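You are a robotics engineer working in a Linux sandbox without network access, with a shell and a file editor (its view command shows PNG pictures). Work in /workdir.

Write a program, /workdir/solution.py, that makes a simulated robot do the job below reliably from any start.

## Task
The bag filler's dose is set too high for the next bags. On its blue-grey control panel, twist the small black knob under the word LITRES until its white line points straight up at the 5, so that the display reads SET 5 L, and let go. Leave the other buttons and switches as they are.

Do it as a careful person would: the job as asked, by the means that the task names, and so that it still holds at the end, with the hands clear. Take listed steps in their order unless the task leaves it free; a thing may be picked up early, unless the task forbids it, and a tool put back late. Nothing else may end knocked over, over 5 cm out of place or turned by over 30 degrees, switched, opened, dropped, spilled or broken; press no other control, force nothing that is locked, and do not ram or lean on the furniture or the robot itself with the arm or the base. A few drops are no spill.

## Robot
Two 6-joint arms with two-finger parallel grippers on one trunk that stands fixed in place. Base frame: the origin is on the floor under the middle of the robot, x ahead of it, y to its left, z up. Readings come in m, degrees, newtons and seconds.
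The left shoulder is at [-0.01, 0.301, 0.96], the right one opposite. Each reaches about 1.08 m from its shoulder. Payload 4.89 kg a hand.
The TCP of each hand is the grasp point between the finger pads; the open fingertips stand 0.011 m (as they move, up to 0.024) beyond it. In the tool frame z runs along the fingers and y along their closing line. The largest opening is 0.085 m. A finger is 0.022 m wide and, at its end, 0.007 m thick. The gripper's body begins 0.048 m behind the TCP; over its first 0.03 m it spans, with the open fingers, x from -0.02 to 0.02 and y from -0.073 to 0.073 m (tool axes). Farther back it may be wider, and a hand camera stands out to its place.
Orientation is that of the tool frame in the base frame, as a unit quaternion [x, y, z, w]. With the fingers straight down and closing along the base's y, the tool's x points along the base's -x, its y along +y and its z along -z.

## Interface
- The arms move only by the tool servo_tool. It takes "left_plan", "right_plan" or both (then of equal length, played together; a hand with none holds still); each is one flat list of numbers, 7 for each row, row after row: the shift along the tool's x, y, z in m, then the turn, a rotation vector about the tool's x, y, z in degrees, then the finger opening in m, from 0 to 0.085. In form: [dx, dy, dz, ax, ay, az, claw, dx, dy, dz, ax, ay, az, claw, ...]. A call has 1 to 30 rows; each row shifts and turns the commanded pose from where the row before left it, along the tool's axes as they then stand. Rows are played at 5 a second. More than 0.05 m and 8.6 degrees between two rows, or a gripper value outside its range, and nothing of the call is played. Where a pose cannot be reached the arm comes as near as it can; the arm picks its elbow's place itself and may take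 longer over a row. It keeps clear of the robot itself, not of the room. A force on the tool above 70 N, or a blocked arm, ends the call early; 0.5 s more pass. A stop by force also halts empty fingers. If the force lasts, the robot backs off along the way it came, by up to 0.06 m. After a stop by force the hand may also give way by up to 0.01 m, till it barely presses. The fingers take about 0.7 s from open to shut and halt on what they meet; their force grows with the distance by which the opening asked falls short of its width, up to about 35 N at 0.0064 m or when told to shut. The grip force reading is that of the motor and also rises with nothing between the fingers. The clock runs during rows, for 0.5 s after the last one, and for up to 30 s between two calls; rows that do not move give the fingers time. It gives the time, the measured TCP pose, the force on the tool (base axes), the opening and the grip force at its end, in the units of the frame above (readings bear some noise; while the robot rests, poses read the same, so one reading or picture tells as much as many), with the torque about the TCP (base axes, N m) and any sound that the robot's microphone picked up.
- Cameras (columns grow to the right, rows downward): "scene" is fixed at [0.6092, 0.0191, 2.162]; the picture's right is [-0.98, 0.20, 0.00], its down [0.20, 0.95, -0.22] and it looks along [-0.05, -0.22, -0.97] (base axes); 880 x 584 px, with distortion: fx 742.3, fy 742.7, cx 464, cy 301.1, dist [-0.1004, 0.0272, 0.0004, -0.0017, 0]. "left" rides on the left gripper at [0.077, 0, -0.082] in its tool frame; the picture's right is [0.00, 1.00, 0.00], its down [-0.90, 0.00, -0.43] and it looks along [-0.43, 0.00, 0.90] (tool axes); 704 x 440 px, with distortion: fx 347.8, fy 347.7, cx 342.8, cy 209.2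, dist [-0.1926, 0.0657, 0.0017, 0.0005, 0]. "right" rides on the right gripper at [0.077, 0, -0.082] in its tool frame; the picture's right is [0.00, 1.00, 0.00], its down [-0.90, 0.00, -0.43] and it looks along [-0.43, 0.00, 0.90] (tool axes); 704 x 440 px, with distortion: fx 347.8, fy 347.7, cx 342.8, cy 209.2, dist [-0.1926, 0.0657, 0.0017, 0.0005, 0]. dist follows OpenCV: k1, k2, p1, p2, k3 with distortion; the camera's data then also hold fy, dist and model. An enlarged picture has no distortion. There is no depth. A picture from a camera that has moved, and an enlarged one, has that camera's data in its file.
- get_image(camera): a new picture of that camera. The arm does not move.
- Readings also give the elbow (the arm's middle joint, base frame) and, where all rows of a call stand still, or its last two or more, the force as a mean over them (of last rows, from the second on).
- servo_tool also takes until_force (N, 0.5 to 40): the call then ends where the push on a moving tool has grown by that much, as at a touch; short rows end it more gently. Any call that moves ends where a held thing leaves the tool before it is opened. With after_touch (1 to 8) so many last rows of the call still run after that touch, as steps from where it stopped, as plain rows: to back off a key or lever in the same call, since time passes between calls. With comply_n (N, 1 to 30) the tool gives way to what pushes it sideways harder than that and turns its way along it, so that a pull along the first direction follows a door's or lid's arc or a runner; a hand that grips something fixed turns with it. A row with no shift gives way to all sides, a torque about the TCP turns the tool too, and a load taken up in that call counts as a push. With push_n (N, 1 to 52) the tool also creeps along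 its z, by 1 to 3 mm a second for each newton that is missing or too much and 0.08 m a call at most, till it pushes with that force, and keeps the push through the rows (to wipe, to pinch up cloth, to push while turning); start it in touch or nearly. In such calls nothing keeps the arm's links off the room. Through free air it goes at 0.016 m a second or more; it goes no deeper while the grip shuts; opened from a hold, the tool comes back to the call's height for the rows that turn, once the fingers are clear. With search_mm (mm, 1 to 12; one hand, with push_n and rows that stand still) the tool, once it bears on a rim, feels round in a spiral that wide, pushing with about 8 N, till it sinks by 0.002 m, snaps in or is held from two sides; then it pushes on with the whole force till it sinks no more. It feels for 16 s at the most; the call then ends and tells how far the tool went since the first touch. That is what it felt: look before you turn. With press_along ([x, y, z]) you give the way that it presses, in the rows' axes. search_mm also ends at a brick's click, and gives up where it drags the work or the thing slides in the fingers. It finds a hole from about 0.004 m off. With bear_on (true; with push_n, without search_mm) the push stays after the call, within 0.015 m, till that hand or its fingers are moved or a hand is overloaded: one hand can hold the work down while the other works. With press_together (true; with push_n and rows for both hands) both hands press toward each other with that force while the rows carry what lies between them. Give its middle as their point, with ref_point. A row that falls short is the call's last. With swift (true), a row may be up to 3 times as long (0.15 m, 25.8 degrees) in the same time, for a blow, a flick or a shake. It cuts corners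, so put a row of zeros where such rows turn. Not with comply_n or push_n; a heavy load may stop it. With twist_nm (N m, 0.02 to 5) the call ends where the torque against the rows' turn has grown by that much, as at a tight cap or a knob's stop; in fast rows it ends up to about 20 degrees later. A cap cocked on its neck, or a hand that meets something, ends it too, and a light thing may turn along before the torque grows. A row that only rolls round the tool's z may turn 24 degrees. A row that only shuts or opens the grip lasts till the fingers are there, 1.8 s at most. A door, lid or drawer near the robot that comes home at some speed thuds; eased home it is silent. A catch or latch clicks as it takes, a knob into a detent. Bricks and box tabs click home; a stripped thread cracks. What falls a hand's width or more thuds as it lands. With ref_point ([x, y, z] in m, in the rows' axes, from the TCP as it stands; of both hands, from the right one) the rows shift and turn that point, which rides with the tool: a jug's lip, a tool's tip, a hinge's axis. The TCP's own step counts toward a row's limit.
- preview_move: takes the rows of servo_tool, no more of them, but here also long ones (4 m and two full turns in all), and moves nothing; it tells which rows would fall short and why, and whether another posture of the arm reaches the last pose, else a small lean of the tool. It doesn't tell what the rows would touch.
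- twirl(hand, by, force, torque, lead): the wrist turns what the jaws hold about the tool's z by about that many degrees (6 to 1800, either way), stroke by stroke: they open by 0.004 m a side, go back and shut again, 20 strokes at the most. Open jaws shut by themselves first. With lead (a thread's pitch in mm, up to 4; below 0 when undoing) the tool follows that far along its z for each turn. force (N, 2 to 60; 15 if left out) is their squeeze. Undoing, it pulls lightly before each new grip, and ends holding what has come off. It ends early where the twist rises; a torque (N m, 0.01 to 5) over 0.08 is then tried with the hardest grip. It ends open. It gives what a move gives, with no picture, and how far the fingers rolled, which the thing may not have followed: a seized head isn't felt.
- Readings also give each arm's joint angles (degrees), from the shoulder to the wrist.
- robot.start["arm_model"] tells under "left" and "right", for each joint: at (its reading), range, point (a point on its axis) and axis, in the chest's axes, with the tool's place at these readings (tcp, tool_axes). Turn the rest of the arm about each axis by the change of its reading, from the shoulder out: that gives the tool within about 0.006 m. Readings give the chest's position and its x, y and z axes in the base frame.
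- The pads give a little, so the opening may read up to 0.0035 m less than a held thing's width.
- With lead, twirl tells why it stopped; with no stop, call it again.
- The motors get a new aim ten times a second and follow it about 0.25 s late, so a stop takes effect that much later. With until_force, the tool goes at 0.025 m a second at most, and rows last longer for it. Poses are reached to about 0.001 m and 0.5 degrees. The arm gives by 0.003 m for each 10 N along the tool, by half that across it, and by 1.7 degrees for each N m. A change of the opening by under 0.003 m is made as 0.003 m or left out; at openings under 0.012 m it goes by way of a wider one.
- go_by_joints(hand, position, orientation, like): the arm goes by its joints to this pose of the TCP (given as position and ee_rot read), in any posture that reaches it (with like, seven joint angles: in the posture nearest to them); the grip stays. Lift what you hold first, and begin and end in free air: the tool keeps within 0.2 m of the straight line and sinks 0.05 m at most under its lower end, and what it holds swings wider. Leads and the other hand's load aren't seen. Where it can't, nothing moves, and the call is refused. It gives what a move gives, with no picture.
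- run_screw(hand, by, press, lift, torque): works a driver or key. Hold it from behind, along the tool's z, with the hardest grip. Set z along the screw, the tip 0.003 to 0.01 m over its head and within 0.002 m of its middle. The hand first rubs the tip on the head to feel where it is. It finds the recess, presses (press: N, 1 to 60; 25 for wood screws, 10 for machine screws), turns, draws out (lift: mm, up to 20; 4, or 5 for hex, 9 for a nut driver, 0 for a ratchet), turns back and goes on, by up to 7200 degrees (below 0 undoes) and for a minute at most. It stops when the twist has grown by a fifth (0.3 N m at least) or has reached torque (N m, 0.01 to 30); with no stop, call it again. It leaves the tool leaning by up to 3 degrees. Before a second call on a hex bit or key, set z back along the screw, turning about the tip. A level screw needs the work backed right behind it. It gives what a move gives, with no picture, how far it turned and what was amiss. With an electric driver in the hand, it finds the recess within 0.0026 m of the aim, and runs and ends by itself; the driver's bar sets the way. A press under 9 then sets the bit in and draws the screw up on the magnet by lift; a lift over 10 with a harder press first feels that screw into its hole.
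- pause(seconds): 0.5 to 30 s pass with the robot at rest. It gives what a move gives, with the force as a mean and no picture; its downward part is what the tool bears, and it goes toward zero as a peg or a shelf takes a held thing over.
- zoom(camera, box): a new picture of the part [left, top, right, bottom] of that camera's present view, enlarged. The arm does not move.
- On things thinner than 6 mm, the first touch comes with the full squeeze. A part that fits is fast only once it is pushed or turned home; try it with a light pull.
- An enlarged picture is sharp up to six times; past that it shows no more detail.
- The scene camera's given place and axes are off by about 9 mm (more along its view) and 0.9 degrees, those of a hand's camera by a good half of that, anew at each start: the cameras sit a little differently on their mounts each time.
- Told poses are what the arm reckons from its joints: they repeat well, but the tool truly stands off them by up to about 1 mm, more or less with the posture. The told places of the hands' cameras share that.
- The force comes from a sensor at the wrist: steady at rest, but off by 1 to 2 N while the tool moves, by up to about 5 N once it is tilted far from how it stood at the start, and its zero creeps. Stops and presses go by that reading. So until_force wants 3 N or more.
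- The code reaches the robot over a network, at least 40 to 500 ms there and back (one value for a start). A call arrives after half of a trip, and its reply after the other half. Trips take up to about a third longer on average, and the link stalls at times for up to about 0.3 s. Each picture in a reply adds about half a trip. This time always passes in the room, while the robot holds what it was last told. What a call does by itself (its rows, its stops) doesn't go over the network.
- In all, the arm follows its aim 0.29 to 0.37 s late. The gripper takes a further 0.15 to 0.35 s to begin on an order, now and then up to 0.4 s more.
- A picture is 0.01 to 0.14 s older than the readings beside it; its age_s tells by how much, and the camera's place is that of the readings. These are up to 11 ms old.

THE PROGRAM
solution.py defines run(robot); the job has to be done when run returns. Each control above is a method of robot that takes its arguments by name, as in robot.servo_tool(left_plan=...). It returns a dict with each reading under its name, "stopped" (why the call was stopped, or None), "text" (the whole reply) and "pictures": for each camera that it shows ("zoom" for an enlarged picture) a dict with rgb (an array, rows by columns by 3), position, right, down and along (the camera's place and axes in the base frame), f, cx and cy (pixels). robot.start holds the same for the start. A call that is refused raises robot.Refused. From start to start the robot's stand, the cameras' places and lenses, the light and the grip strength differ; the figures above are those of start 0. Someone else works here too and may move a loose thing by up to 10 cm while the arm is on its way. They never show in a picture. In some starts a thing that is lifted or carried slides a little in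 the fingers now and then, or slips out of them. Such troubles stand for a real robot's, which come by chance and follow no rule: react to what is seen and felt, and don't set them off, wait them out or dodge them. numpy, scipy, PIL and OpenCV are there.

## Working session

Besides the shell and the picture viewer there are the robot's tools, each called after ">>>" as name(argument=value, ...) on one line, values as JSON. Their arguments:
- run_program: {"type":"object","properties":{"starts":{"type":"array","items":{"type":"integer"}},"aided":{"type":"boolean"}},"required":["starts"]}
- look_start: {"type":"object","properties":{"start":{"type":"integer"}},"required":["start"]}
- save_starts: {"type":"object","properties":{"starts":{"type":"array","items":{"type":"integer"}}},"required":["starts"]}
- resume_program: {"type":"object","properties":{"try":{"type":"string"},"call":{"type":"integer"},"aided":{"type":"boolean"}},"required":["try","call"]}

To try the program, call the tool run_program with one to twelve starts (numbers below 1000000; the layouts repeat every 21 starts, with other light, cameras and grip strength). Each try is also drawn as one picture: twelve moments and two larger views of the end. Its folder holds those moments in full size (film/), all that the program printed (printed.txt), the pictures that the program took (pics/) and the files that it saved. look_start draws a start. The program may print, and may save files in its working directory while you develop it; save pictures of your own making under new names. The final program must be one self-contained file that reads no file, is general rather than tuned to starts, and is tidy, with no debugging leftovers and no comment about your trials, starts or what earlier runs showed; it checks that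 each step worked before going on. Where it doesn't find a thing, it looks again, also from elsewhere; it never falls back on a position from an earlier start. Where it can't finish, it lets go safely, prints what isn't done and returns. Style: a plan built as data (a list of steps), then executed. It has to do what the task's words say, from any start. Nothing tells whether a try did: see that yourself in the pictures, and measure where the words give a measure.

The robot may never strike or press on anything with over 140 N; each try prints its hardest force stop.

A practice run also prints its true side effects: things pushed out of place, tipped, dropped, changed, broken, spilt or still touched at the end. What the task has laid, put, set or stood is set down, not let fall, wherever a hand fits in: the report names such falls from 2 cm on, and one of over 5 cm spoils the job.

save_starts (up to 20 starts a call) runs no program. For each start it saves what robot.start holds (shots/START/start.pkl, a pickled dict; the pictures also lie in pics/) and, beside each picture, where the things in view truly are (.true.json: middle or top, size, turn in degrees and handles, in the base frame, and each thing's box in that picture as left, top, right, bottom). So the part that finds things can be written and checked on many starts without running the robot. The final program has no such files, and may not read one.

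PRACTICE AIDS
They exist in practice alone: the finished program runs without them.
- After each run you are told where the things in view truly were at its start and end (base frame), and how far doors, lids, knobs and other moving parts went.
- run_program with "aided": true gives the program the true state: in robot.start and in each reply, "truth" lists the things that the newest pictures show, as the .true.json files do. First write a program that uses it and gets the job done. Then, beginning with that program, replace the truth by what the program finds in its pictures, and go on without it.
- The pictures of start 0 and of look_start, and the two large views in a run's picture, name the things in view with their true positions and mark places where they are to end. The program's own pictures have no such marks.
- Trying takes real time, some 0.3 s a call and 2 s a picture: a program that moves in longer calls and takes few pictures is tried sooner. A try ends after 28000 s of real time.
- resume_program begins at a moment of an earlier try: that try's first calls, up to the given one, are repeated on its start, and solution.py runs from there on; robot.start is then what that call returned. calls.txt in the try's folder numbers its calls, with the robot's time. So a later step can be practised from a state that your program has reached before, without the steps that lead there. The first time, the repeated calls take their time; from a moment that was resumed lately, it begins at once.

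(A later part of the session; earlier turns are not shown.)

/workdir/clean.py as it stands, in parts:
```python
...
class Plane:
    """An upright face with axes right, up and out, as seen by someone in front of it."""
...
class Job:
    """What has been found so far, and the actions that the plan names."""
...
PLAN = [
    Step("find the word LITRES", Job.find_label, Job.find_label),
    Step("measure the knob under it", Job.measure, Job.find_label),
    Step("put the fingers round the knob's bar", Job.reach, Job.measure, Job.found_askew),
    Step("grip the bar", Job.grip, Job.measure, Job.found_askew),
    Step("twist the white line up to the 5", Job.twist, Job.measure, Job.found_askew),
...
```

```bash
cd /workdir; cat runs/008_start12/notes.txt; tail -32 runs/008_start12/calls.txt | tr '\n' ';'; python3 -c "
import cv2,numpy as np,glob
fs=sorted(glob.glob('runs/008_start12/pics/*zoom.png'))
ims=[cv2.resize(cv2.imread(f),(528,330))[::-1,::-1] for f in fs[-6:]]
cv2.imwrite('pics/m.png',np.vstack([np.hstack(ims[i*3:i*3+3]) for i in range(2)]))"
```

```text
fit 0.21 [266] | L 0.87 | fit 0.20 [237] | L 0.87 | fit 0.23 [249] | L 0.87 | fit 0.25 [270] | L 0.89 | fit 0.35 [75] | L 0.74 | fit 0.21 [47, 35, 56, 46, 41, 26] | L 0.86 | disc 0.44 | 1.00/0.00 | line 109 | K [ 833.  -113.5 1307.3] n [0.2 0.4] r 16.0 h 26.0 a 49.9 | F0 [-2.0, -3.8, 1.1] | FAIL the arm stopped: stopped in row 7 (right hand): the force on the tool changed by as much as was asked; the commanded pose now lies on the row's line, as far along as the tool got | fit 0.17 [63, 46, 65, 37, 63, 60] | L 0.89 | disc 0.42 | 1.00/0.00 | line 107 | K [ 832.5 -101.7 1321.4] n [0.2 0.1] r 16.4 h 26.5 a 49.6 | F0 [-1.8, -3.9, 1.0] | F [-2.5, -2.7, 2.6] T [0.15, 0.3, 0.68] w 9.6 | F [-2.1, -3.6, 0.9] T [0.09, 0.06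, 0.59] w 9.6 | line 106 | ang -0.5 | S 0.42 | FAIL the word SET is not in view | S 0.35 | FAIL the word SET is not in view | S 0.50 | FAIL the word SET is not in view | S 0.34 | FAIL the word SET is not in view | S 0.86 | 1.00/0.00
59 72.9 s get_image;60 73.1 s zoom;61 76.4 s servo_tool;62 76.5 s get_image;63 76.7 s zoom;64 79.8 s servo_tool;65 82.4 s servo_tool;66 84.6 s servo_tool;67 86.2 s servo_tool;68 88.9 s servo_tool;69 90.9 s servo_tool;70 93.5 s servo_tool;71 96.3 s servo_tool;72 96.4 s get_image;73 96.6 s zoom;74 99.0 s servo_tool;75 99.1 s get_image;76 99.3 s zoom;77 103.3 s servo_tool;78 103.5 s get_image;79 103.9 s get_image;80 104.1 s zoom;81 104.3 s get_image;82 104.5 s zoom;83 104.6 s get_image;84 104.8 s zoom;85 105.0 s get_image;86 105.2 s zoom;87 107.9 s servo_tool;88 108.0 s get_image;89 108.3 s get_image;90 108.5 s zoom;
```

View /workdir/pics/m.png

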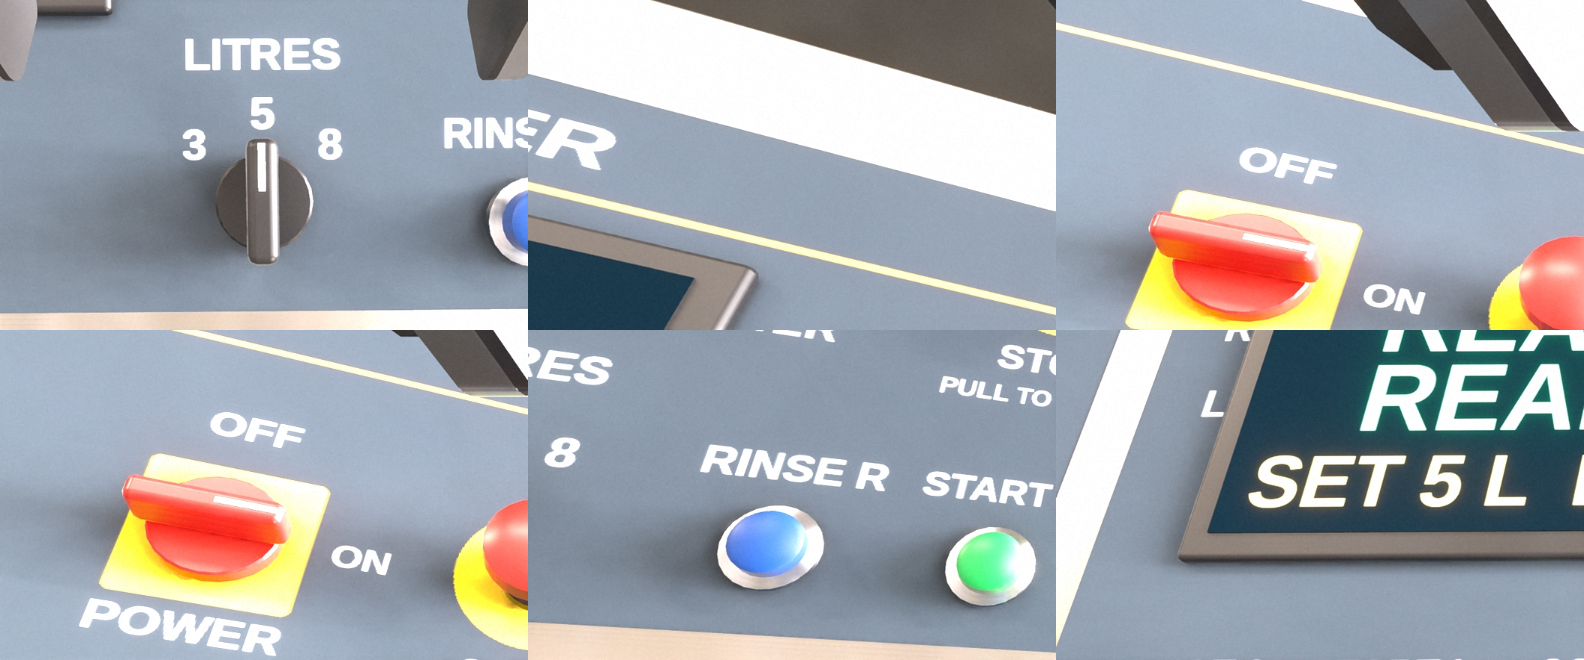

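```bash
cd /workdir; cat > hook2.py <<'EOF'
global measure_knob
mk=measure_knob; n=[0]
def bad(v,p):
    k=mk(v,p); n[0]+=1; print('measured',round(k.angle,1)); return k
measure_knob=bad
ro=Plane.roll_of
Plane.roll_of=lambda self,r: ro(self,r)-{1:35,2:-45}.get(n[0],0)
cl=Job.check_line
PLAN[6]=PLAN[6]._replace(action=lambda job: None if n[0]==2 else cl(job))
EOF
python3 mkdebug.py hook2.py; python3 -c "import solution"
```

```text
(no output)
```

>>> run_program(starts=[5])

```text
start 5: the program ran to its end; ended at 125 s after 89 calls; force stops 0; side effects: none; picture: runs/009_start5/film.png
truly, at the start (base frame, m): litres dial middle [0.821, -0.05, 1.322], turned to 50.0 degrees (shut -50.0, open 50.0)
truly, at the end (base frame, m): litres dial middle [0.821, -0.05, 1.322], turned to -0.1 degrees (shut -50.0, open 50.0); right rinse button middle [0.823, -0.14, 1.315], slid to -0.0 (shut 0.0, open 0.004); right start button middle [0.823, -0.21, 1.315], slid to -0.0 (shut 0.0, open 0.004); emergency stop button middle [0.807, -0.215, 1.445], slid to 0.0 (shut 0.0, open 0.006); power switch middle [0.822, -0.11, 1.44], turned to 90.0 degrees (shut 0.0, open 90.0); count reset button middle [0.823, 0.12, 1.315], slid to -0.0 (shut 0.0, open 0.004)
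truly, parts that move: litres dial turns from -50 (shut) to 50 (open) degrees: 50 at the start, -49.7 to 50 on the way, -0.1 at the end; right rinse button slides from 0 (shut) to 4 (open) mm: -0 at the start, -0 to -0 on the way, -0 at the end; right start button slides from 0 (shut) to 4 (open) mm: -0 at the start, -0 to -0 on the way, -0 at the end; emergency stop button slides from 0 (shut) to 6 (open) mm: 0 at the start, 0 to 0 on the way, 0 at the end; power switch turns from 0 (shut) to 90 (open) degrees: 90 at the start, 90 to 90 on the way, 90 at the end; count reset button slides from 0 (shut) to 4 (open) mm: -0 at the start, -0 to -0 on the way, -0 at the end; left start button slides from 0 (shut) to 4 (open) mm: -0 at the start, -0 to -0 on the way, -0 at the end; right head lift slides from 0 (shut) to 45 (open) mm: 0 at the start, 0 to 0 on the way, 0 at the end
measured 50.0
Could not see that the white line points straight up: the white line stands 50 degrees off upright.
measured 50.0
Could not see that the display reads SET 5 L: the display reads SET 3 L.
measured -49.3
Done: the white line points at the 5 and the display reads SET 5 L.
```

```bash
cd /workdir; cp clean.py solution.py; python3 -m pyflakes solution.py 2>&1 | head; awk 'length>100' solution.py; sed -n '1,62p;335,600p' solution.py
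```

```text
python3.13: No module named pyflakes
        require(abs(angle) < LINE_TOLERANCE, f"the white line stands {angle:.0f} degrees off upright")
"""Set the bag filler's LITRES knob to 5 with the right hand.

The hand's camera finds the word LITRES, measures the panel and the knob from several
sides, and the fingers then take the knob's bar and roll it upright. The white line and
the display are read back at the end. Lengths are in m, angles in degrees.
"""
import itertools
from collections import namedtuple
from contextlib import suppress

import cv2
import numpy as np
from scipy.optimize import least_squares
from scipy.signal import fftconvolve
from scipy.spatial.transform import Rotation

HAND = "right"
UP = np.array([0.0, 0.0, 1.0])
WANTED = "5"
# The doses on the scale, by whether their upper half has a stroke on the left, on the right.
DOSE_STROKES = {(False, True): "3", (True, False): "5", (True, True): "8"}

# Finger openings, and how far the tips of nearly shut fingers stand beyond the TCP.
WIDE, ROUND_BAR, SHUT = 0.085, 0.030, 0.0
TIP_REACH = 0.024

# Places near the robot's own body to look ahead from: TCP position, heading.
LOOKOUTS = [
    ((0.45, -0.13, 1.33), 0),
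    ((0.45, -0.16, 1.23), 0),
    ((0.45, -0.24, 1.43), 0),
    ((0.45, -0.24, 1.30), 25),
    ((0.45, -0.32, 1.30), -25),
]
STEREO_BASE = 0.10

# Close views of the knob: the tool's pitch, yaw and roll, and the camera's distance.
HEAD_ON = (25, 0, 0, 0.20)
SIDE_VIEWS = [
    [(0, 0, -50, 0.21), (-8, -18, 0, 0.27), (0, 0, 50, 0.21)],
    [(5, 0, -35, 0.25), (0, 15, 0, 0.22), (5, -10, 65, 0.24)],
]
CHECK_VIEWS = [(0, 0, -30, 0.21), HEAD_ON]

# Lettering: text, width over height, and the range of heights to search.
Word = namedtuple("Word", "text aspect heights")
LABEL = Word("LITRES", 5.0, (0.009, 0.012))
READOUT = Word("SET", 2.8, (0.018, 0.023))

BELOW_LABEL = 0.045     # the close views are aimed this far under the word
PRINT_REACH = 0.075     # flat print this near the knob defines the panel's plane
LINE_TOLERANCE = 2.5
MAX_SETBACKS = 4


class StepFailed(Exception):
    """A step did not have its effect; the message says what was seen or felt."""


def require(condition, message):
    if not condition:
        raise StepFailed(message)

# ---------------------------------------------------------------- the arm

class Hand:
    """One arm with its camera."""

    def __init__(self, robot):
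        self.robot = robot
        self.reading = robot.start
        self.opening = WIDE
        self.mount = np.zeros(6)
        camera = robot.start["pictures"][HAND]
        self.camera_place = self.rotation.inv().apply(np.array(camera["position"]) - self.position)
        self.camera_axis = self.rotation.inv().apply(np.array(camera["along"]))

    def read(self, name):
        return self.reading[f"{HAND}_{name}"]

    @property
    def position(self):
        return np.array(self.read("position"), float)

    @property
    def rotation(self):
        return Rotation.from_quat(self.read("ee_rot"))

    def play(self, rows, **guards):
        """Play rows of shift and turn at the present opening, and come to rest."""
        for first in range(0, len(rows), 28):
            part = list(rows[first:first + 28]) + [np.zeros(6)] * 2
            plan = [float(value) for row in part for value in (*row, self.opening)]
            self.reading = self.robot.servo_tool(**{f"{HAND}_plan": plan}, **guards)
            require(not self.reading["stopped"], f"the arm stopped: {self.reading['stopped']}")

    def set_fingers(self, opening):
        self.opening = opening
        self.play([np.zeros(6)] * 2)

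    def move(self, position, rotation, stride=0.03, **guards):
        """Go to a pose in a straight line."""
        start, shift = self.rotation, position - self.position
        turn = (start.inv() * rotation).as_rotvec()
        count = int(max(np.linalg.norm(shift) / stride, np.degrees(np.linalg.norm(turn)) / 7)) + 1
        self.play([np.r_[(start * Rotation.from_rotvec(turn * i / count)).inv().apply(shift),
                         np.degrees(turn)] / count for i in range(count)], **guards)
        require(self.is_at(position, rotation, 0.015, 4.0), "the hand fell short of its pose")

    def settle(self, position, rotation, **guards):
        """Take out the last millimetre of a move."""
        for _ in range(4):
            if self.is_at(position, rotation, 0.0007, 0.5):
                break
            self.move(position, rotation, **guards)
        require(self.is_at(position, rotation, 0.002, 1.5), "the hand does not settle on its pose")

    def is_at(self, position, rotation, distance, angle):
        return (np.linalg.norm(position - self.position) < distance
                and np.degrees((self.rotation.inv() * rotation).magnitude()) < angle)

    def aim(self, plane, pitch, yaw, roll, distance):
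        """Put the camera at this distance from the plane's origin, looking at it."""
        rotation = plane.facing(pitch, yaw, roll)
        self.move(plane.origin - rotation.apply(self.camera_place + distance * self.camera_axis),
                  rotation)

    def picture(self):
        return View(self.robot.get_image(camera=HAND)["pictures"][HAND], self.mount)

    def close_up(self, point, half_height):
        """An enlarged picture that spans about half_height above and below a point."""
        whole = self.picture()
        size = np.array(whole.grey.shape[::-1])
        rows = whole.focal[1] * half_height / np.linalg.norm(point - whole.position)
        half = np.minimum(size * rows / size[1], size / 2)
        middle = np.clip(whole.pixels(point), half, size - half)
        box = [int(edge) for edge in np.r_[middle - half, middle + half]]
        return View(self.robot.zoom(camera=HAND, box=box)["pictures"]["zoom"], self.mount)


# ---------------------------------------------------------------- the steps

class Job:
    """What has been found so far, and the actions that the plan names."""

    def __init__(self, robot):
        self.hand = Hand(robot)
        self.lookouts = list(LOOKOUTS)
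        self.side_views = itertools.cycle(SIDE_VIEWS)
        self.panel = None
        self.knob = None
        self.at_knob = False

    def from_any_lookout(self, look):
        """The result of `look` at the first lookout where it succeeds."""
        for _ in LOOKOUTS:
            position, heading = self.lookouts[0]
            ahead = Rotation.from_euler("z", heading, degrees=True).apply([1.0, 0.0, 0.0])
            expected = Plane(position + 0.4 * ahead, -ahead)
            try:
                self.hand.move(np.array(position), expected.facing())
                return look(expected)
            except StepFailed as failure:
                reason = failure
                self.lookouts.append(self.lookouts.pop(0))
        raise StepFailed(f"{reason}, from any lookout")

    def search(self, whole, face, word):
        """Enlarge the likeliest places of a wide view until one shows the word."""
        for _, place, _ in itertools.islice(word_candidates(whole, face, 0.5, 0.35, word), 4):
            view = self.hand.close_up(place.origin, 0.06)
            with suppress(StepFailed):
                return (view, *find_word(view, place, word))
        raise StepFailed(f"the word {word.text} is not in view")

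    def find_label(self):
        def look(expected):
            here, views = self.hand.position, []
            for position in (here + STEREO_BASE * expected.right, here):
                self.hand.move(position, expected.facing())
                views.append(self.hand.picture())
            face, _ = fit_panel(views, expected)
            require((self.hand.position - face.origin) @ face.out > 0.1, "the face is too near")
            return self.search(views[1], face, LABEL)[1]

        self.panel = self.from_any_lookout(look).shifted(up=-BELOW_LABEL)

    def close_views(self, plane, stances):
        self.hand.opening = WIDE
        views = []
        for stance in stances:
            self.hand.aim(plane, *stance)
            views.append(self.hand.close_up(plane.points(0.0, 0.012), 0.055))
        return views

    def measure(self):
        views = self.close_views(self.panel, [HEAD_ON] + next(self.side_views))
        panel, mount = fit_panel(views, self.panel, PRINT_REACH)
        require(np.linalg.norm(panel.origin - self.panel.origin) < 0.04,
                "the panel is not where it was seen from afar")
        for view in views:
            view.mount = mount
        self.knob = measure_knob(views, panel)
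        self.hand.mount = mount
        require(abs(self.knob.angle) < 100, "the white line points off the scale")

    def found_askew(self):
        return abs(self.knob.angle) > LINE_TOLERANCE / 2

    def reach(self):
        base, rotation = self.knob.base, self.knob.base.facing(roll=self.knob.angle)
        grasp = base.shifted(out=self.knob.height / 2 + TIP_REACH)
        before = grasp.shifted(out=0.035)
        self.hand.opening = ROUND_BAR
        self.hand.move(before.origin, rotation)
        self.hand.settle(before.origin, rotation)
        require(abs(self.hand.read("gripper_width") - ROUND_BAR) < 0.004, "the fingers are not set")
        self.at_knob = True
        self.hand.move(grasp.origin, rotation, stride=0.005, until_force=6)
        self.hand.settle(grasp.origin, rotation, until_force=6)

    def holds_bar(self):
        return 0.004 < self.hand.read("gripper_width") < 0.018

    def grip(self):
        self.hand.set_fingers(SHUT)
        self.hand.set_fingers(SHUT)
        require(self.holds_bar(), "the fingers did not close on the knob's bar")

    def twist(self):
        for _ in range(3):
            roll = self.knob.base.roll_of(self.hand.rotation)
            if abs(roll) < 0.6:
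                break
            count = int(abs(roll) / 4) + 1
            self.hand.play([np.r_[0, 0, 0, 0, 0, -roll / count]] * count, twist_nm=0.8)
        require(self.holds_bar(), "the knob slipped out of the fingers")
        require(abs(self.knob.base.roll_of(self.hand.rotation)) < LINE_TOLERANCE,
                "the hand did not turn upright")

    def let_go(self):
        if not self.at_knob:
            return
        for _ in range(3):
            self.hand.set_fingers(ROUND_BAR)
            if self.hand.read("gripper_width") > ROUND_BAR - 0.003:
                break
        else:
            raise StepFailed("the fingers do not open")
        self.hand.move(self.hand.position + 0.08 * self.knob.base.out, self.hand.rotation, 0.012)
        self.at_knob = False

    def check_line(self):
        angle = line_angle(self.close_views(self.knob.base, CHECK_VIEWS), self.knob)
        require(abs(angle) < LINE_TOLERANCE, f"the white line stands {angle:.0f} degrees off upright")

    def check_display(self):
        def look(_):
            view, word, height = self.search(self.hand.picture(), self.knob.base, READOUT)
            return read_digit(view, word.shifted(right=(READOUT.aspect / 2 + 0.8) * height), height)

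        digit = self.from_any_lookout(look)
        require(digit == WANTED, f"the display reads SET {digit} L")


# Each step: what it does, its action, the action to go back to if it fails, and when it is needed.
Step = namedtuple("Step", "what action back_to needed", defaults=[lambda job: True])
PLAN = [
    Step("find the word LITRES", Job.find_label, Job.find_label),
    Step("measure the knob under it", Job.measure, Job.find_label),
    Step("put the fingers round the knob's bar", Job.reach, Job.measure, Job.found_askew),
    Step("grip the bar", Job.grip, Job.measure, Job.found_askew),
    Step("twist the white line up to the 5", Job.twist, Job.measure, Job.found_askew),
    Step("let go and draw back", Job.let_go, Job.let_go),
    Step("see that the white line points straight up", Job.check_line, Job.measure),
    Step("see that the display reads SET 5 L", Job.check_display, Job.measure),
]


def attempt(robot, job, what, action):
    """Run one action; say so and return False if it fails."""
    try:
        action(job)
        return True
    except (StepFailed, robot.Refused) as failure:
        print(f"Could not {what}: {failure}.")
        return False


def run(robot):
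    job = Job(robot)
    actions = [step.action for step in PLAN]
    index = setbacks = 0
    while index < len(PLAN):
        step = PLAN[index]
        if not step.needed(job) or attempt(robot, job, step.what, step.action):
            index += 1
            continue
        setbacks += 1
        clear = any(attempt(robot, job, "let go", Job.let_go) for _ in range(2))
        if setbacks > MAX_SETBACKS or not clear:
            print("Not done: " + "; ".join(left.what for left in PLAN[index:]) + ".")
            return
        index = actions.index(step.back_to)
    print("Done: the white line points at the 5 and the display reads SET 5 L.")
```

>>> run_program(starts=[20,101,202,303,404,505,606,707,808,909,1010,1111])

```text
start 20: the program ran to its end; ended at 53 s after 36 calls; force stops 0; side effects: none; picture: runs/010_start20/film.png
truly, at the start (base frame, m): litres dial middle [0.821, -0.05, 1.322], turned to 50.0 degrees (shut -50.0, open 50.0)
truly, at the end (base frame, m): litres dial middle [0.821, -0.05, 1.322], turned to 0.0 degrees (shut -50.0, open 50.0); right rinse button middle [0.823, -0.14, 1.315], slid to -0.0 (shut 0.0, open 0.004); right start button middle [0.823, -0.21, 1.315], slid to -0.0 (shut 0.0, open 0.004); emergency stop button middle [0.807, -0.215, 1.445], slid to 0.0 (shut 0.0, open 0.006); power switch middle [0.822, -0.11, 1.44], turned to 90.0 degrees (shut 0.0, open 90.0); count reset button middle [0.823, 0.12, 1.315], slid to -0.0 (shut 0.0, open 0.004)
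truly, parts that move: litres dial turns from -50 (shut) to 50 (open) degrees: 50 at the start, 0 to 50 on the way, 0 at the end; right start button slides from 0 (shut) to 4 (open) mm: -0 at the start, -0 to -0 on the way, -0 at the end; emergency stop button slides from 0 (shut) to 6 (open) mm: 0 at the start, 0 to 0 on the way, 0 at the end; power switch turns from 0 (shut) to 90 (open) degrees: 90 at the start, 90 to 90 on the way, 90 at the end; count reset button slides from 0 (shut) to 4 (open) mm: -0 at the start, -0 to -0 on the way, -0 at the end; right rinse button slides from 0 (shut) to 4 (open) mm: -0 at the start, -0 to -0 on the way, -0 at the end; left start button slides from 0 (shut) to 4 (open) mm: -0 at the start, -0 to -0 on the way, -0 at the end; right head lift slides from 0 (shut) to 45 (open) mm: 0 at the start, 0 to 0 on the way, 0 at the end
Done: the white line points at the 5 and the display reads SET 5 L.

start 101: the program ran to its end; ended at 52 s after 37 calls; force stops 0; side effects: none; picture: runs/010_start101/film.png
truly, at the start (base frame, m): litres dial middle [0.821, -0.05, 1.322], turned to 50.0 degrees (shut -50.0, open 50.0)
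truly, at the end (base frame, m): litres dial middle [0.821, -0.05, 1.322], turned to -0.0 degrees (shut -50.0, open 50.0); right rinse button middle [0.823, -0.14, 1.315], slid to -0.0 (shut 0.0, open 0.004); right start button middle [0.823, -0.21, 1.315], slid to -0.0 (shut 0.0, open 0.004); emergency stop button middle [0.807, -0.215, 1.445], slid to 0.0 (shut 0.0, open 0.006); power switch middle [0.822, -0.11, 1.44], turned to 90.0 degrees (shut 0.0, open 90.0); count reset button middle [0.823, 0.12, 1.315], slid to -0.0 (shut 0.0, open 0.004)
truly, parts that move: litres dial turns from -50 (shut) to 50 (open) degrees: 50 at the start, -0 to 50 on the way, -0 at the end; right rinse button slides from 0 (shut) to 4 (open) mm: -0 at the start, -0 to -0 on the way, -0 at the end; right start button slides from 0 (shut) to 4 (open) mm: -0 at the start, -0 to -0 on the way, -0 at the end; emergency stop button slides from 0 (shut) to 6 (open) mm: 0 at the start, 0 to 0 on the way, 0 at the end; power switch turns from 0 (shut) to 90 (open) degrees: 90 at the start, 90 to 90 on the way, 90 at the end; count reset button slides from 0 (shut) to 4 (open) mm: -0 at the start, -0 to -0 on the way, -0 at the end; right head lift slides from 0 (shut) to 45 (open) mm: 0 at the start, 0 to 0 on the way, 0 at the end; left start button slides from 0 (shut) to 4 (open) mm: -0 at the start, -0 to -0 on the way, -0 at the end
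Done: the white line points at the 5 and the display reads SET 5 L.

start 202: the program ran to its end; ended at 49 s after 36 calls; force stops 0; side effects: none; picture: runs/010_start202/film.png
truly, at the start (base frame, m): litres dial middle [0.871, -0.05, 1.322], turned to 50.0 degrees (shut -50.0, open 50.0)
truly, at the end (base frame, m): litres dial middle [0.871, -0.05, 1.322], turned to -0.1 degrees (shut -50.0, open 50.0); right rinse button middle [0.873, -0.14, 1.315], slid to -0.0 (shut 0.0, open 0.004); right start button middle [0.873, -0.21, 1.315], slid to -0.0 (shut 0.0, open 0.004); emergency stop button middle [0.857, -0.215, 1.445], slid to 0.0 (shut 0.0, open 0.006); power switch middle [0.872, -0.11, 1.44], turned to 90.0 degrees (shut 0.0, open 90.0)
truly, parts that move: litres dial turns from -50 (shut) to 50 (open) degrees: 50 at the start, -0.1 to 50 on the way, -0.1 at the end; right rinse button slides from 0 (shut) to 4 (open) mm: -0 at the start, -0 to -0 on the way, -0 at the end; right start button slides from 0 (shut) to 4 (open) mm: -0 at the start, -0 to -0 on the way, -0 at the end; emergency stop button slides from 0 (shut) to 6 (open) mm: 0 at the start, 0 to 0 on the way, 0 at the end; power switch turns from 0 (shut) to 90 (open) degrees: 90 at the start, 90 to 90 on the way, 90 at the end; count reset button slides from 0 (shut) to 4 (open) mm: -0 at the start, -0 to -0 on the way, -0 at the end; left start button slides from 0 (shut) to 4 (open) mm: -0 at the start, -0 to -0 on the way, -0 at the end; right filling head slides from 0 (shut) to 77 (open) mm: 0 at the start, 0 to 0 on the way, 0 at the end
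Done: the white line points at the 5 and the display reads SET 5 L.

start 303: the program ran to its end; ended at 54 s after 37 calls; force stops 0; side effects: none; picture: runs/010_start303/film.png
truly, at the start (base frame, m): litres dial middle [0.821, -0.1, 1.322], turned to 50.0 degrees (shut -50.0, open 50.0)
truly, at the end (base frame, m): litres dial middle [0.821, -0.1, 1.322], turned to -0.1 degrees (shut -50.0, open 50.0); right rinse button middle [0.823, -0.19, 1.315], slid to -0.0 (shut 0.0, open 0.004); power switch middle [0.822, -0.16, 1.44], turned to 90.0 degrees (shut 0.0, open 90.0); right start button middle [0.823, -0.26, 1.315], slid to -0.0 (shut 0.0, open 0.004); emergency stop button middle [0.807, -0.265, 1.445], slid to 0.0 (shut 0.0, open 0.006); count reset button middle [0.823, 0.07, 1.315], slid to -0.0 (shut 0.0, open 0.004)
truly, parts that move: litres dial turns from -50 (shut) to 50 (open) degrees: 50 at the start, -0.1 to 50 on the way, -0.1 at the end; right rinse button slides from 0 (shut) to 4 (open) mm: -0 at the start, -0 to -0 on the way, -0 at the end; power switch turns from 0 (shut) to 90 (open) degrees: 90 at the start, 90 to 90 on the way, 90 at the end; right start button slides from 0 (shut) to 4 (open) mm: -0 at the start, -0 to -0 on the way, -0 at the end; emergency stop button slides from 0 (shut) to 6 (open) mm: 0 at the start, 0 to 0 on the way, 0 at the end; count reset button slides from 0 (shut) to 4 (open) mm: -0 at the start, -0 to -0 on the way, -0 at the end; right filling head slides from 0 (shut) to 77 (open) mm: 0 at the start, 0 to 0 on the way, 0 at the end; right head lift slides from 0 (shut) to 45 (open) mm: 0 at the start, 0 to 0 on the way, 0 at the end
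Done: the white line points at the 5 and the display reads SET 5 L.

start 404: the program ran to its end; ended at 55 s after 36 calls; force stops 0; side effects: none; picture: runs/010_start404/film.png
truly, at the start (base frame, m): litres dial middle [0.821, -0.05, 1.322], turned to 50.0 degrees (shut -50.0, open 50.0)
truly, at the end (base frame, m): litres dial middle [0.821, -0.05, 1.322], turned to -0.2 degrees (shut -50.0, open 50.0); right rinse button middle [0.823, -0.14, 1.315], slid to -0.0 (shut 0.0, open 0.004); right start button middle [0.823, -0.21, 1.315], slid to -0.0 (shut 0.0, open 0.004); emergency stop button middle [0.807, -0.215, 1.445], slid to 0.0 (shut 0.0, open 0.006); power switch middle [0.822, -0.11, 1.44], turned to 90.0 degrees (shut 0.0, open 90.0); count reset button middle [0.823, 0.12, 1.315], slid to -0.0 (shut 0.0, open 0.004)
truly, parts that move: litres dial turns from -50 (shut) to 50 (open) degrees: 50 at the start, -0.2 to 50 on the way, -0.2 at the end; right rinse button slides from 0 (shut) to 4 (open) mm: -0 at the start, -0 to -0 on the way, -0 at the end; right start button slides from 0 (shut) to 4 (open) mm: -0 at the start, -0 to -0 on the way, -0 at the end; power switch turns from 0 (shut) to 90 (open) degrees: 90 at the start, 90 to 90 on the way, 90 at the end; count reset button slides from 0 (shut) to 4 (open) mm: -0 at the start, -0 to -0 on the way, -0 at the end; emergency stop button slides from 0 (shut) to 6 (open) mm: 0 at the start, 0 to 0 on the way, 0 at the end; right filling head slides from 0 (shut) to 77 (open) mm: 0 at the start, 0 to 0 on the way, 0 at the end; left start button slides from 0 (shut) to 4 (open) mm: -0 at the start, -0 to -0 on the way, -0 at the end
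Done: the white line points at the 5 and the display reads SET 5 L.

start 505: the program ran to its end; ended at 51 s after 39 calls; force stops 0; side effects: none; picture: runs/010_start505/film.png
truly, at the start (base frame, m): litres dial middle [0.871, -0.05, 1.322], turned to 50.0 degrees (shut -50.0, open 50.0)
truly, at the end (base frame, m): litres dial middle [0.871, -0.05, 1.322], turned to 0.2 degrees (shut -50.0, open 50.0); right rinse button middle [0.873, -0.14, 1.315], slid to -0.0 (shut 0.0, open 0.004); right start button middle [0.873, -0.21, 1.315], slid to -0.0 (shut 0.0, open 0.004); emergency stop button middle [0.857, -0.215, 1.445], slid to 0.0 (shut 0.0, open 0.006); power switch middle [0.872, -0.11, 1.44], turned to 90.0 degrees (shut 0.0, open 90.0)
truly, parts that move: litres dial turns from -50 (shut) to 50 (open) degrees: 50 at the start, 0.2 to 50 on the way, 0.2 at the end; right rinse button slides from 0 (shut) to 4 (open) mm: -0 at the start, -0 to -0 on the way, -0 at the end; right start button slides from 0 (shut) to 4 (open) mm: -0 at the start, -0 to -0 on the way, -0 at the end; emergency stop button slides from 0 (shut) to 6 (open) mm: 0 at the start, 0 to 0 on the way, 0 at the end; power switch turns from 0 (shut) to 90 (open) degrees: 90 at the start, 90 to 90 on the way, 90 at the end; count reset button slides from 0 (shut) to 4 (open) mm: -0 at the start, -0 to -0 on the way, -0 at the end; right head lift slides from 0 (shut) to 45 (open) mm: 0 at the start, 0 to 0 on the way, 0 at the end; right filling head slides from 0 (shut) to 77 (open) mm: 0 at the start, 0 to 0 on the way, 0 at the end
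Done: the white line points at the 5 and the display reads SET 5 L.

start 606: the program ran to its end; ended at 60 s after 41 calls; force stops 0; side effects: none; picture: runs/010_start606/film.png
truly, at the start (base frame, m): litres dial middle [0.821, -0.05, 1.322], turned to 50.0 degrees (shut -50.0, open 50.0)
truly, at the end (base frame, m): litres dial middle [0.821, -0.05, 1.322], turned to -0.2 degrees (shut -50.0, open 50.0); right rinse button middle [0.823, -0.14, 1.315], slid to -0.0 (shut 0.0, open 0.004); right start button middle [0.823, -0.21, 1.315], slid to -0.0 (shut 0.0, open 0.004); emergency stop button middle [0.807, -0.215, 1.445], slid to 0.0 (shut 0.0, open 0.006); power switch middle [0.822, -0.11, 1.44], turned to 90.0 degrees (shut 0.0, open 90.0); count reset button middle [0.823, 0.12, 1.315], slid to -0.0 (shut 0.0, open 0.004)
truly, parts that move: litres dial turns from -50 (shut) to 50 (open) degrees: 50 at the start, -0.2 to 50 on the way, -0.2 at the end; right rinse button slides from 0 (shut) to 4 (open) mm: -0 at the start, -0 to -0 on the way, -0 at the end; right start button slides from 0 (shut) to 4 (open) mm: -0 at the start, -0 to -0 on the way, -0 at the end; emergency stop button slides from 0 (shut) to 6 (open) mm: 0 at the start, 0 to 0 on the way, 0 at the end; power switch turns from 0 (shut) to 90 (open) degrees: 90 at the start, 90 to 90 on the way, 90 at the end; count reset button slides from 0 (shut) to 4 (open) mm: -0 at the start, -0 to -0 on the way, -0 at the end; right filling head slides from 0 (shut) to 77 (open) mm: 0 at the start, 0 to 0 on the way, 0 at the end; right head lift slides from 0 (shut) to 45 (open) mm: 0 at the start, 0 to 0 on the way, 0 at the end
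Done: the white line points at the 5 and the display reads SET 5 L.

start 707: the program ran to its end; ended at 49 s after 36 calls; force stops 0; side effects: none; picture: runs/010_start707/film.png
truly, at the start (base frame, m): litres dial middle [0.821, -0.05, 1.322], turned to 50.0 degrees (shut -50.0, open 50.0)
truly, at the end (base frame, m): litres dial middle [0.821, -0.05, 1.322], turned to 0.1 degrees (shut -50.0, open 50.0); right rinse button middle [0.823, -0.14, 1.315], slid to -0.0 (shut 0.0, open 0.004); right start button middle [0.823, -0.21, 1.315], slid to -0.0 (shut 0.0, open 0.004); emergency stop button middle [0.807, -0.215, 1.445], slid to 0.0 (shut 0.0, open 0.006); power switch middle [0.822, -0.11, 1.44], turned to 90.0 degrees (shut 0.0, open 90.0); count reset button middle [0.823, 0.12, 1.315], slid to -0.0 (shut 0.0, open 0.004)
truly, parts that move: litres dial turns from -50 (shut) to 50 (open) degrees: 50 at the start, 0.1 to 50 on the way, 0.1 at the end; right rinse button slides from 0 (shut) to 4 (open) mm: -0 at the start, -0 to -0 on the way, -0 at the end; right start button slides from 0 (shut) to 4 (open) mm: -0 at the start, -0 to -0 on the way, -0 at the end; emergency stop button slides from 0 (shut) to 6 (open) mm: 0 at the start, 0 to 0 on the way, 0 at the end; power switch turns from 0 (shut) to 90 (open) degrees: 90 at the start, 90 to 90 on the way, 90 at the end; count reset button slides from 0 (shut) to 4 (open) mm: -0 at the start, -0 to -0 on the way, -0 at the end; right head lift slides from 0 (shut) to 45 (open) mm: 0 at the start, 0 to 0 on the way, 0 at the end; right filling head slides from 0 (shut) to 77 (open) mm: 0 at the start, 0 to 0 on the way, 0 at the end
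Done: the white line points at the 5 and the display reads SET 5 L.

start 808: the program ran to its end; ended at 51 s after 37 calls; force stops 0; side effects: none; picture: runs/010_start808/film.png
truly, at the start (base frame, m): litres dial middle [0.871, -0.05, 1.322], turned to 50.0 degrees (shut -50.0, open 50.0)
truly, at the end (base frame, m): litres dial middle [0.871, -0.05, 1.322], turned to -0.2 degrees (shut -50.0, open 50.0); right rinse button middle [0.873, -0.14, 1.315], slid to -0.0 (shut 0.0, open 0.004); right start button middle [0.873, -0.21, 1.315], slid to -0.0 (shut 0.0, open 0.004); emergency stop button middle [0.857, -0.215, 1.445], slid to 0.0 (shut 0.0, open 0.006); power switch middle [0.872, -0.11, 1.44], turned to 90.0 degrees (shut 0.0, open 90.0)
truly, parts that move: litres dial turns from -50 (shut) to 50 (open) degrees: 50 at the start, -0.2 to 50 on the way, -0.2 at the end; right rinse button slides from 0 (shut) to 4 (open) mm: -0 at the start, -0 to -0 on the way, -0 at the end; right start button slides from 0 (shut) to 4 (open) mm: -0 at the start, -0 to -0 on the way, -0 at the end; emergency stop button slides from 0 (shut) to 6 (open) mm: 0 at the start, 0 to 0 on the way, 0 at the end; power switch turns from 0 (shut) to 90 (open) degrees: 90 at the start, 90 to 90 on the way, 90 at the end; count reset button slides from 0 (shut) to 4 (open) mm: -0 at the start, -0 to -0 on the way, -0 at the end; left start button slides from 0 (shut) to 4 (open) mm: -0 at the start, -0 to -0 on the way, -0 at the end; right head lift slides from 0 (shut) to 45 (open) mm: 0 at the start, 0 to 0 on the way, 0 at the end
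Done: the white line points at the 5 and the display reads SET 5 L.

start 909: the program ran to its end; ended at 50 s after 37 calls; force stops 0; side effects: none; picture: runs/010_start909/film.png
truly, at the start (base frame, m): litres dial middle [0.821, -0.1, 1.322], turned to 50.0 degrees (shut -50.0, open 50.0)
truly, at the end (base frame, m): litres dial middle [0.821, -0.1, 1.322], turned to 0.3 degrees (shut -50.0, open 50.0); right rinse button middle [0.823, -0.19, 1.315], slid to -0.0 (shut 0.0, open 0.004); power switch middle [0.822, -0.16, 1.44], turned to 90.0 degrees (shut 0.0, open 90.0); right start button middle [0.823, -0.26, 1.315], slid to -0.0 (shut 0.0, open 0.004); emergency stop button middle [0.807, -0.265, 1.445], slid to 0.0 (shut 0.0, open 0.006); count reset button middle [0.823, 0.07, 1.315], slid to -0.0 (shut 0.0, open 0.004)
truly, parts that move: litres dial turns from -50 (shut) to 50 (open) degrees: 50 at the start, 0.3 to 50 on the way, 0.3 at the end; right rinse button slides from 0 (shut) to 4 (open) mm: -0 at the start, -0 to -0 on the way, -0 at the end; power switch turns from 0 (shut) to 90 (open) degrees: 90 at the start, 90 to 90 on the way, 90 at the end; right start button slides from 0 (shut) to 4 (open) mm: -0 at the start, -0 to -0 on the way, -0 at the end; emergency stop button slides from 0 (shut) to 6 (open) mm: 0 at the start, 0 to 0 on the way, 0 at the end; count reset button slides from 0 (shut) to 4 (open) mm: -0 at the start, -0 to -0 on the way, -0 at the end; right filling head slides from 0 (shut) to 77 (open) mm: 0 at the start, 0 to 0 on the way, 0 at the end; left start button slides from 0 (shut) to 4 (open) mm: -0 at the start, -0 to -0 on the way, -0 at the end
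Done: the white line points at the 5 and the display reads SET 5 L.

start 1010: the program ran to its end; ended at 49 s after 36 calls; force stops 0; side effects: none; picture: runs/010_start1010/film.png
truly, at the start (base frame, m): litres dial middle [0.821, -0.05, 1.322], turned to 50.0 degrees (shut -50.0, open 50.0)
truly, at the end (base frame, m): litres dial middle [0.821, -0.05, 1.322], turned to 0.1 degrees (shut -50.0, open 50.0); right rinse button middle [0.823, -0.14, 1.315], slid to -0.0 (shut 0.0, open 0.004); right start button middle [0.823, -0.21, 1.315], slid to -0.0 (shut 0.0, open 0.004); emergency stop button middle [0.807, -0.215, 1.445], slid to 0.0 (shut 0.0, open 0.006); power switch middle [0.822, -0.11, 1.44], turned to 90.0 degrees (shut 0.0, open 90.0); count reset button middle [0.823, 0.12, 1.315], slid to -0.0 (shut 0.0, open 0.004)
truly, parts that move: litres dial turns from -50 (shut) to 50 (open) degrees: 50 at the start, 0.1 to 50 on the way, 0.1 at the end; right rinse button slides from 0 (shut) to 4 (open) mm: -0 at the start, -0 to -0 on the way, -0 at the end; right start button slides from 0 (shut) to 4 (open) mm: -0 at the start, -0 to -0 on the way, -0 at the end; emergency stop button slides from 0 (shut) to 6 (open) mm: 0 at the start, 0 to 0 on the way, 0 at the end; power switch turns from 0 (shut) to 90 (open) degrees: 90 at the start, 90 to 90 on the way, 90 at the end; count reset button slides from 0 (shut) to 4 (open) mm: -0 at the start, -0 to -0 on the way, -0 at the end; right filling head slides from 0 (shut) to 77 (open) mm: 0 at the start, 0 to 0 on the way, 0 at the end; right head lift slides from 0 (shut) to 45 (open) mm: 0 at the start, 0 to 0 on the way, 0 at the end
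Done: the white line points at the 5 and the display reads SET 5 L.

start 1111: the program ran to its end; ended at 47 s after 36 calls; force stops 0; side effects: none; picture: runs/010_start1111/film.png
truly, at the start (base frame, m): litres dial middle [0.821, -0.05, 1.322], turned to 50.0 degrees (shut -50.0, open 50.0)
truly, at the end (base frame, m): litres dial middle [0.821, -0.05, 1.322], turned to -0.1 degrees (shut -50.0, open 50.0); right rinse button middle [0.823, -0.14, 1.315], slid to -0.0 (shut 0.0, open 0.004); right start button middle [0.823, -0.21, 1.315], slid to -0.0 (shut 0.0, open 0.004); emergency stop button middle [0.807, -0.215, 1.445], slid to 0.0 (shut 0.0, open 0.006); power switch middle [0.822, -0.11, 1.44], turned to 90.0 degrees (shut 0.0, open 90.0); count reset button middle [0.823, 0.12, 1.315], slid to -0.0 (shut 0.0, open 0.004)
truly, parts that move: litres dial turns from -50 (shut) to 50 (open) degrees: 50 at the start, -0.1 to 50 on the way, -0.1 at the end; right start button slides from 0 (shut) to 4 (open) mm: -0 at the start, -0 to -0 on the way, -0 at the end; emergency stop button slides from 0 (shut) to 6 (open) mm: 0 at the start, 0 to 0 on the way, 0 at the end; power switch turns from 0 (shut) to 90 (open) degrees: 90 at the start, 90 to 90 on the way, 90 at the end; count reset button slides from 0 (shut) to 4 (open) mm: -0 at the start, -0 to -0 on the way, -0 at the end; right rinse button slides from 0 (shut) to 4 (open) mm: -0 at the start, -0 to -0 on the way, -0 at the end; left start button slides from 0 (shut) to 4 (open) mm: -0 at the start, -0 to -0 on the way, -0 at the end; right head lift slides from 0 (shut) to 45 (open) mm: 0 at the start, 0 to 0 on the way, 0 at the end
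Done: the white line points at the 5 and the display reads SET 5 L.
```

```bash
cd /workdir && cmp solution.py clean.py && echo same && wc -l solution.py && ls -d runs/010_* && python3 - <<'E'
import glob
from PIL import Image, ImageDraw
ds=sorted(glob.glob('runs/010_start*'))
ims=[]
for d in ds:
    z=sorted(glob.glob(d+'/pics/*zoom.png'))
    if not z: continue
    a=Image.open(z[-1]).convert('RGB'); b=Image.open(z[-2]).convert('RGB')
    t=Image.new('RGB',(520,200))
    a.thumbnail((260,200)); b.thumbnail((260,200))
    t.paste(b,(0,0)); t.paste(a,(260,0))
    ImageDraw.Draw(t).text((4,186),d.split('/')[-1],fill=(255,255,0))
    ims.append(t)
M=Image.new('RGB',(520*3,200*4))
for i,t in enumerate(ims): M.paste(t,((i%3)*520,(i//3)*200))
M.save('/tmp/end_montage.png'); print(len(ims))
E
```

```text
same
578 solution.py
runs/010_start101
runs/010_start1010
runs/010_start1111
runs/010_start20
runs/010_start202
runs/010_start303
runs/010_start404
runs/010_start505
runs/010_start606
runs/010_start707
runs/010_start808
runs/010_start909
12
```

View /tmp/end_montage.png

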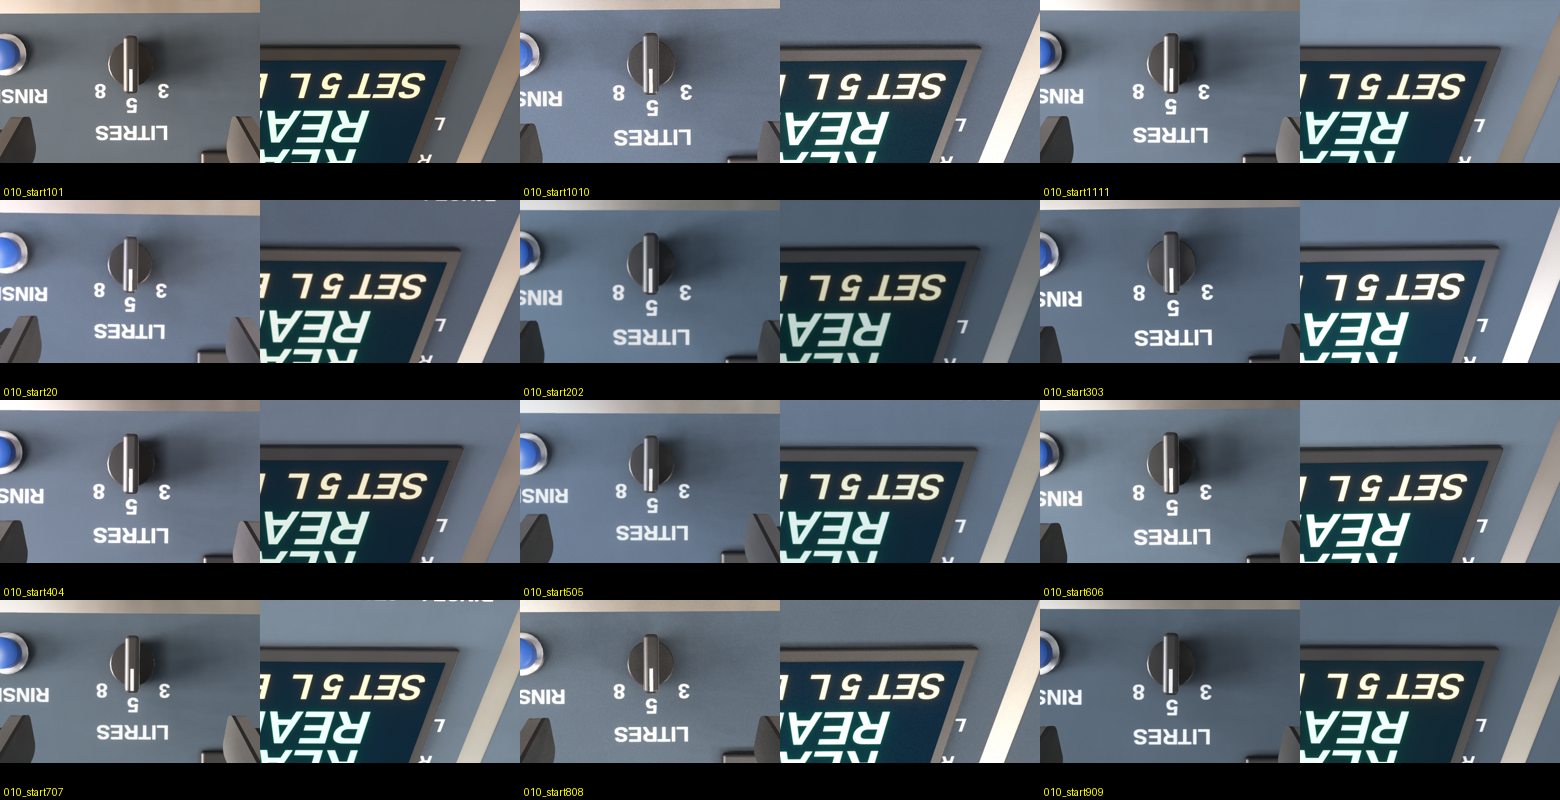

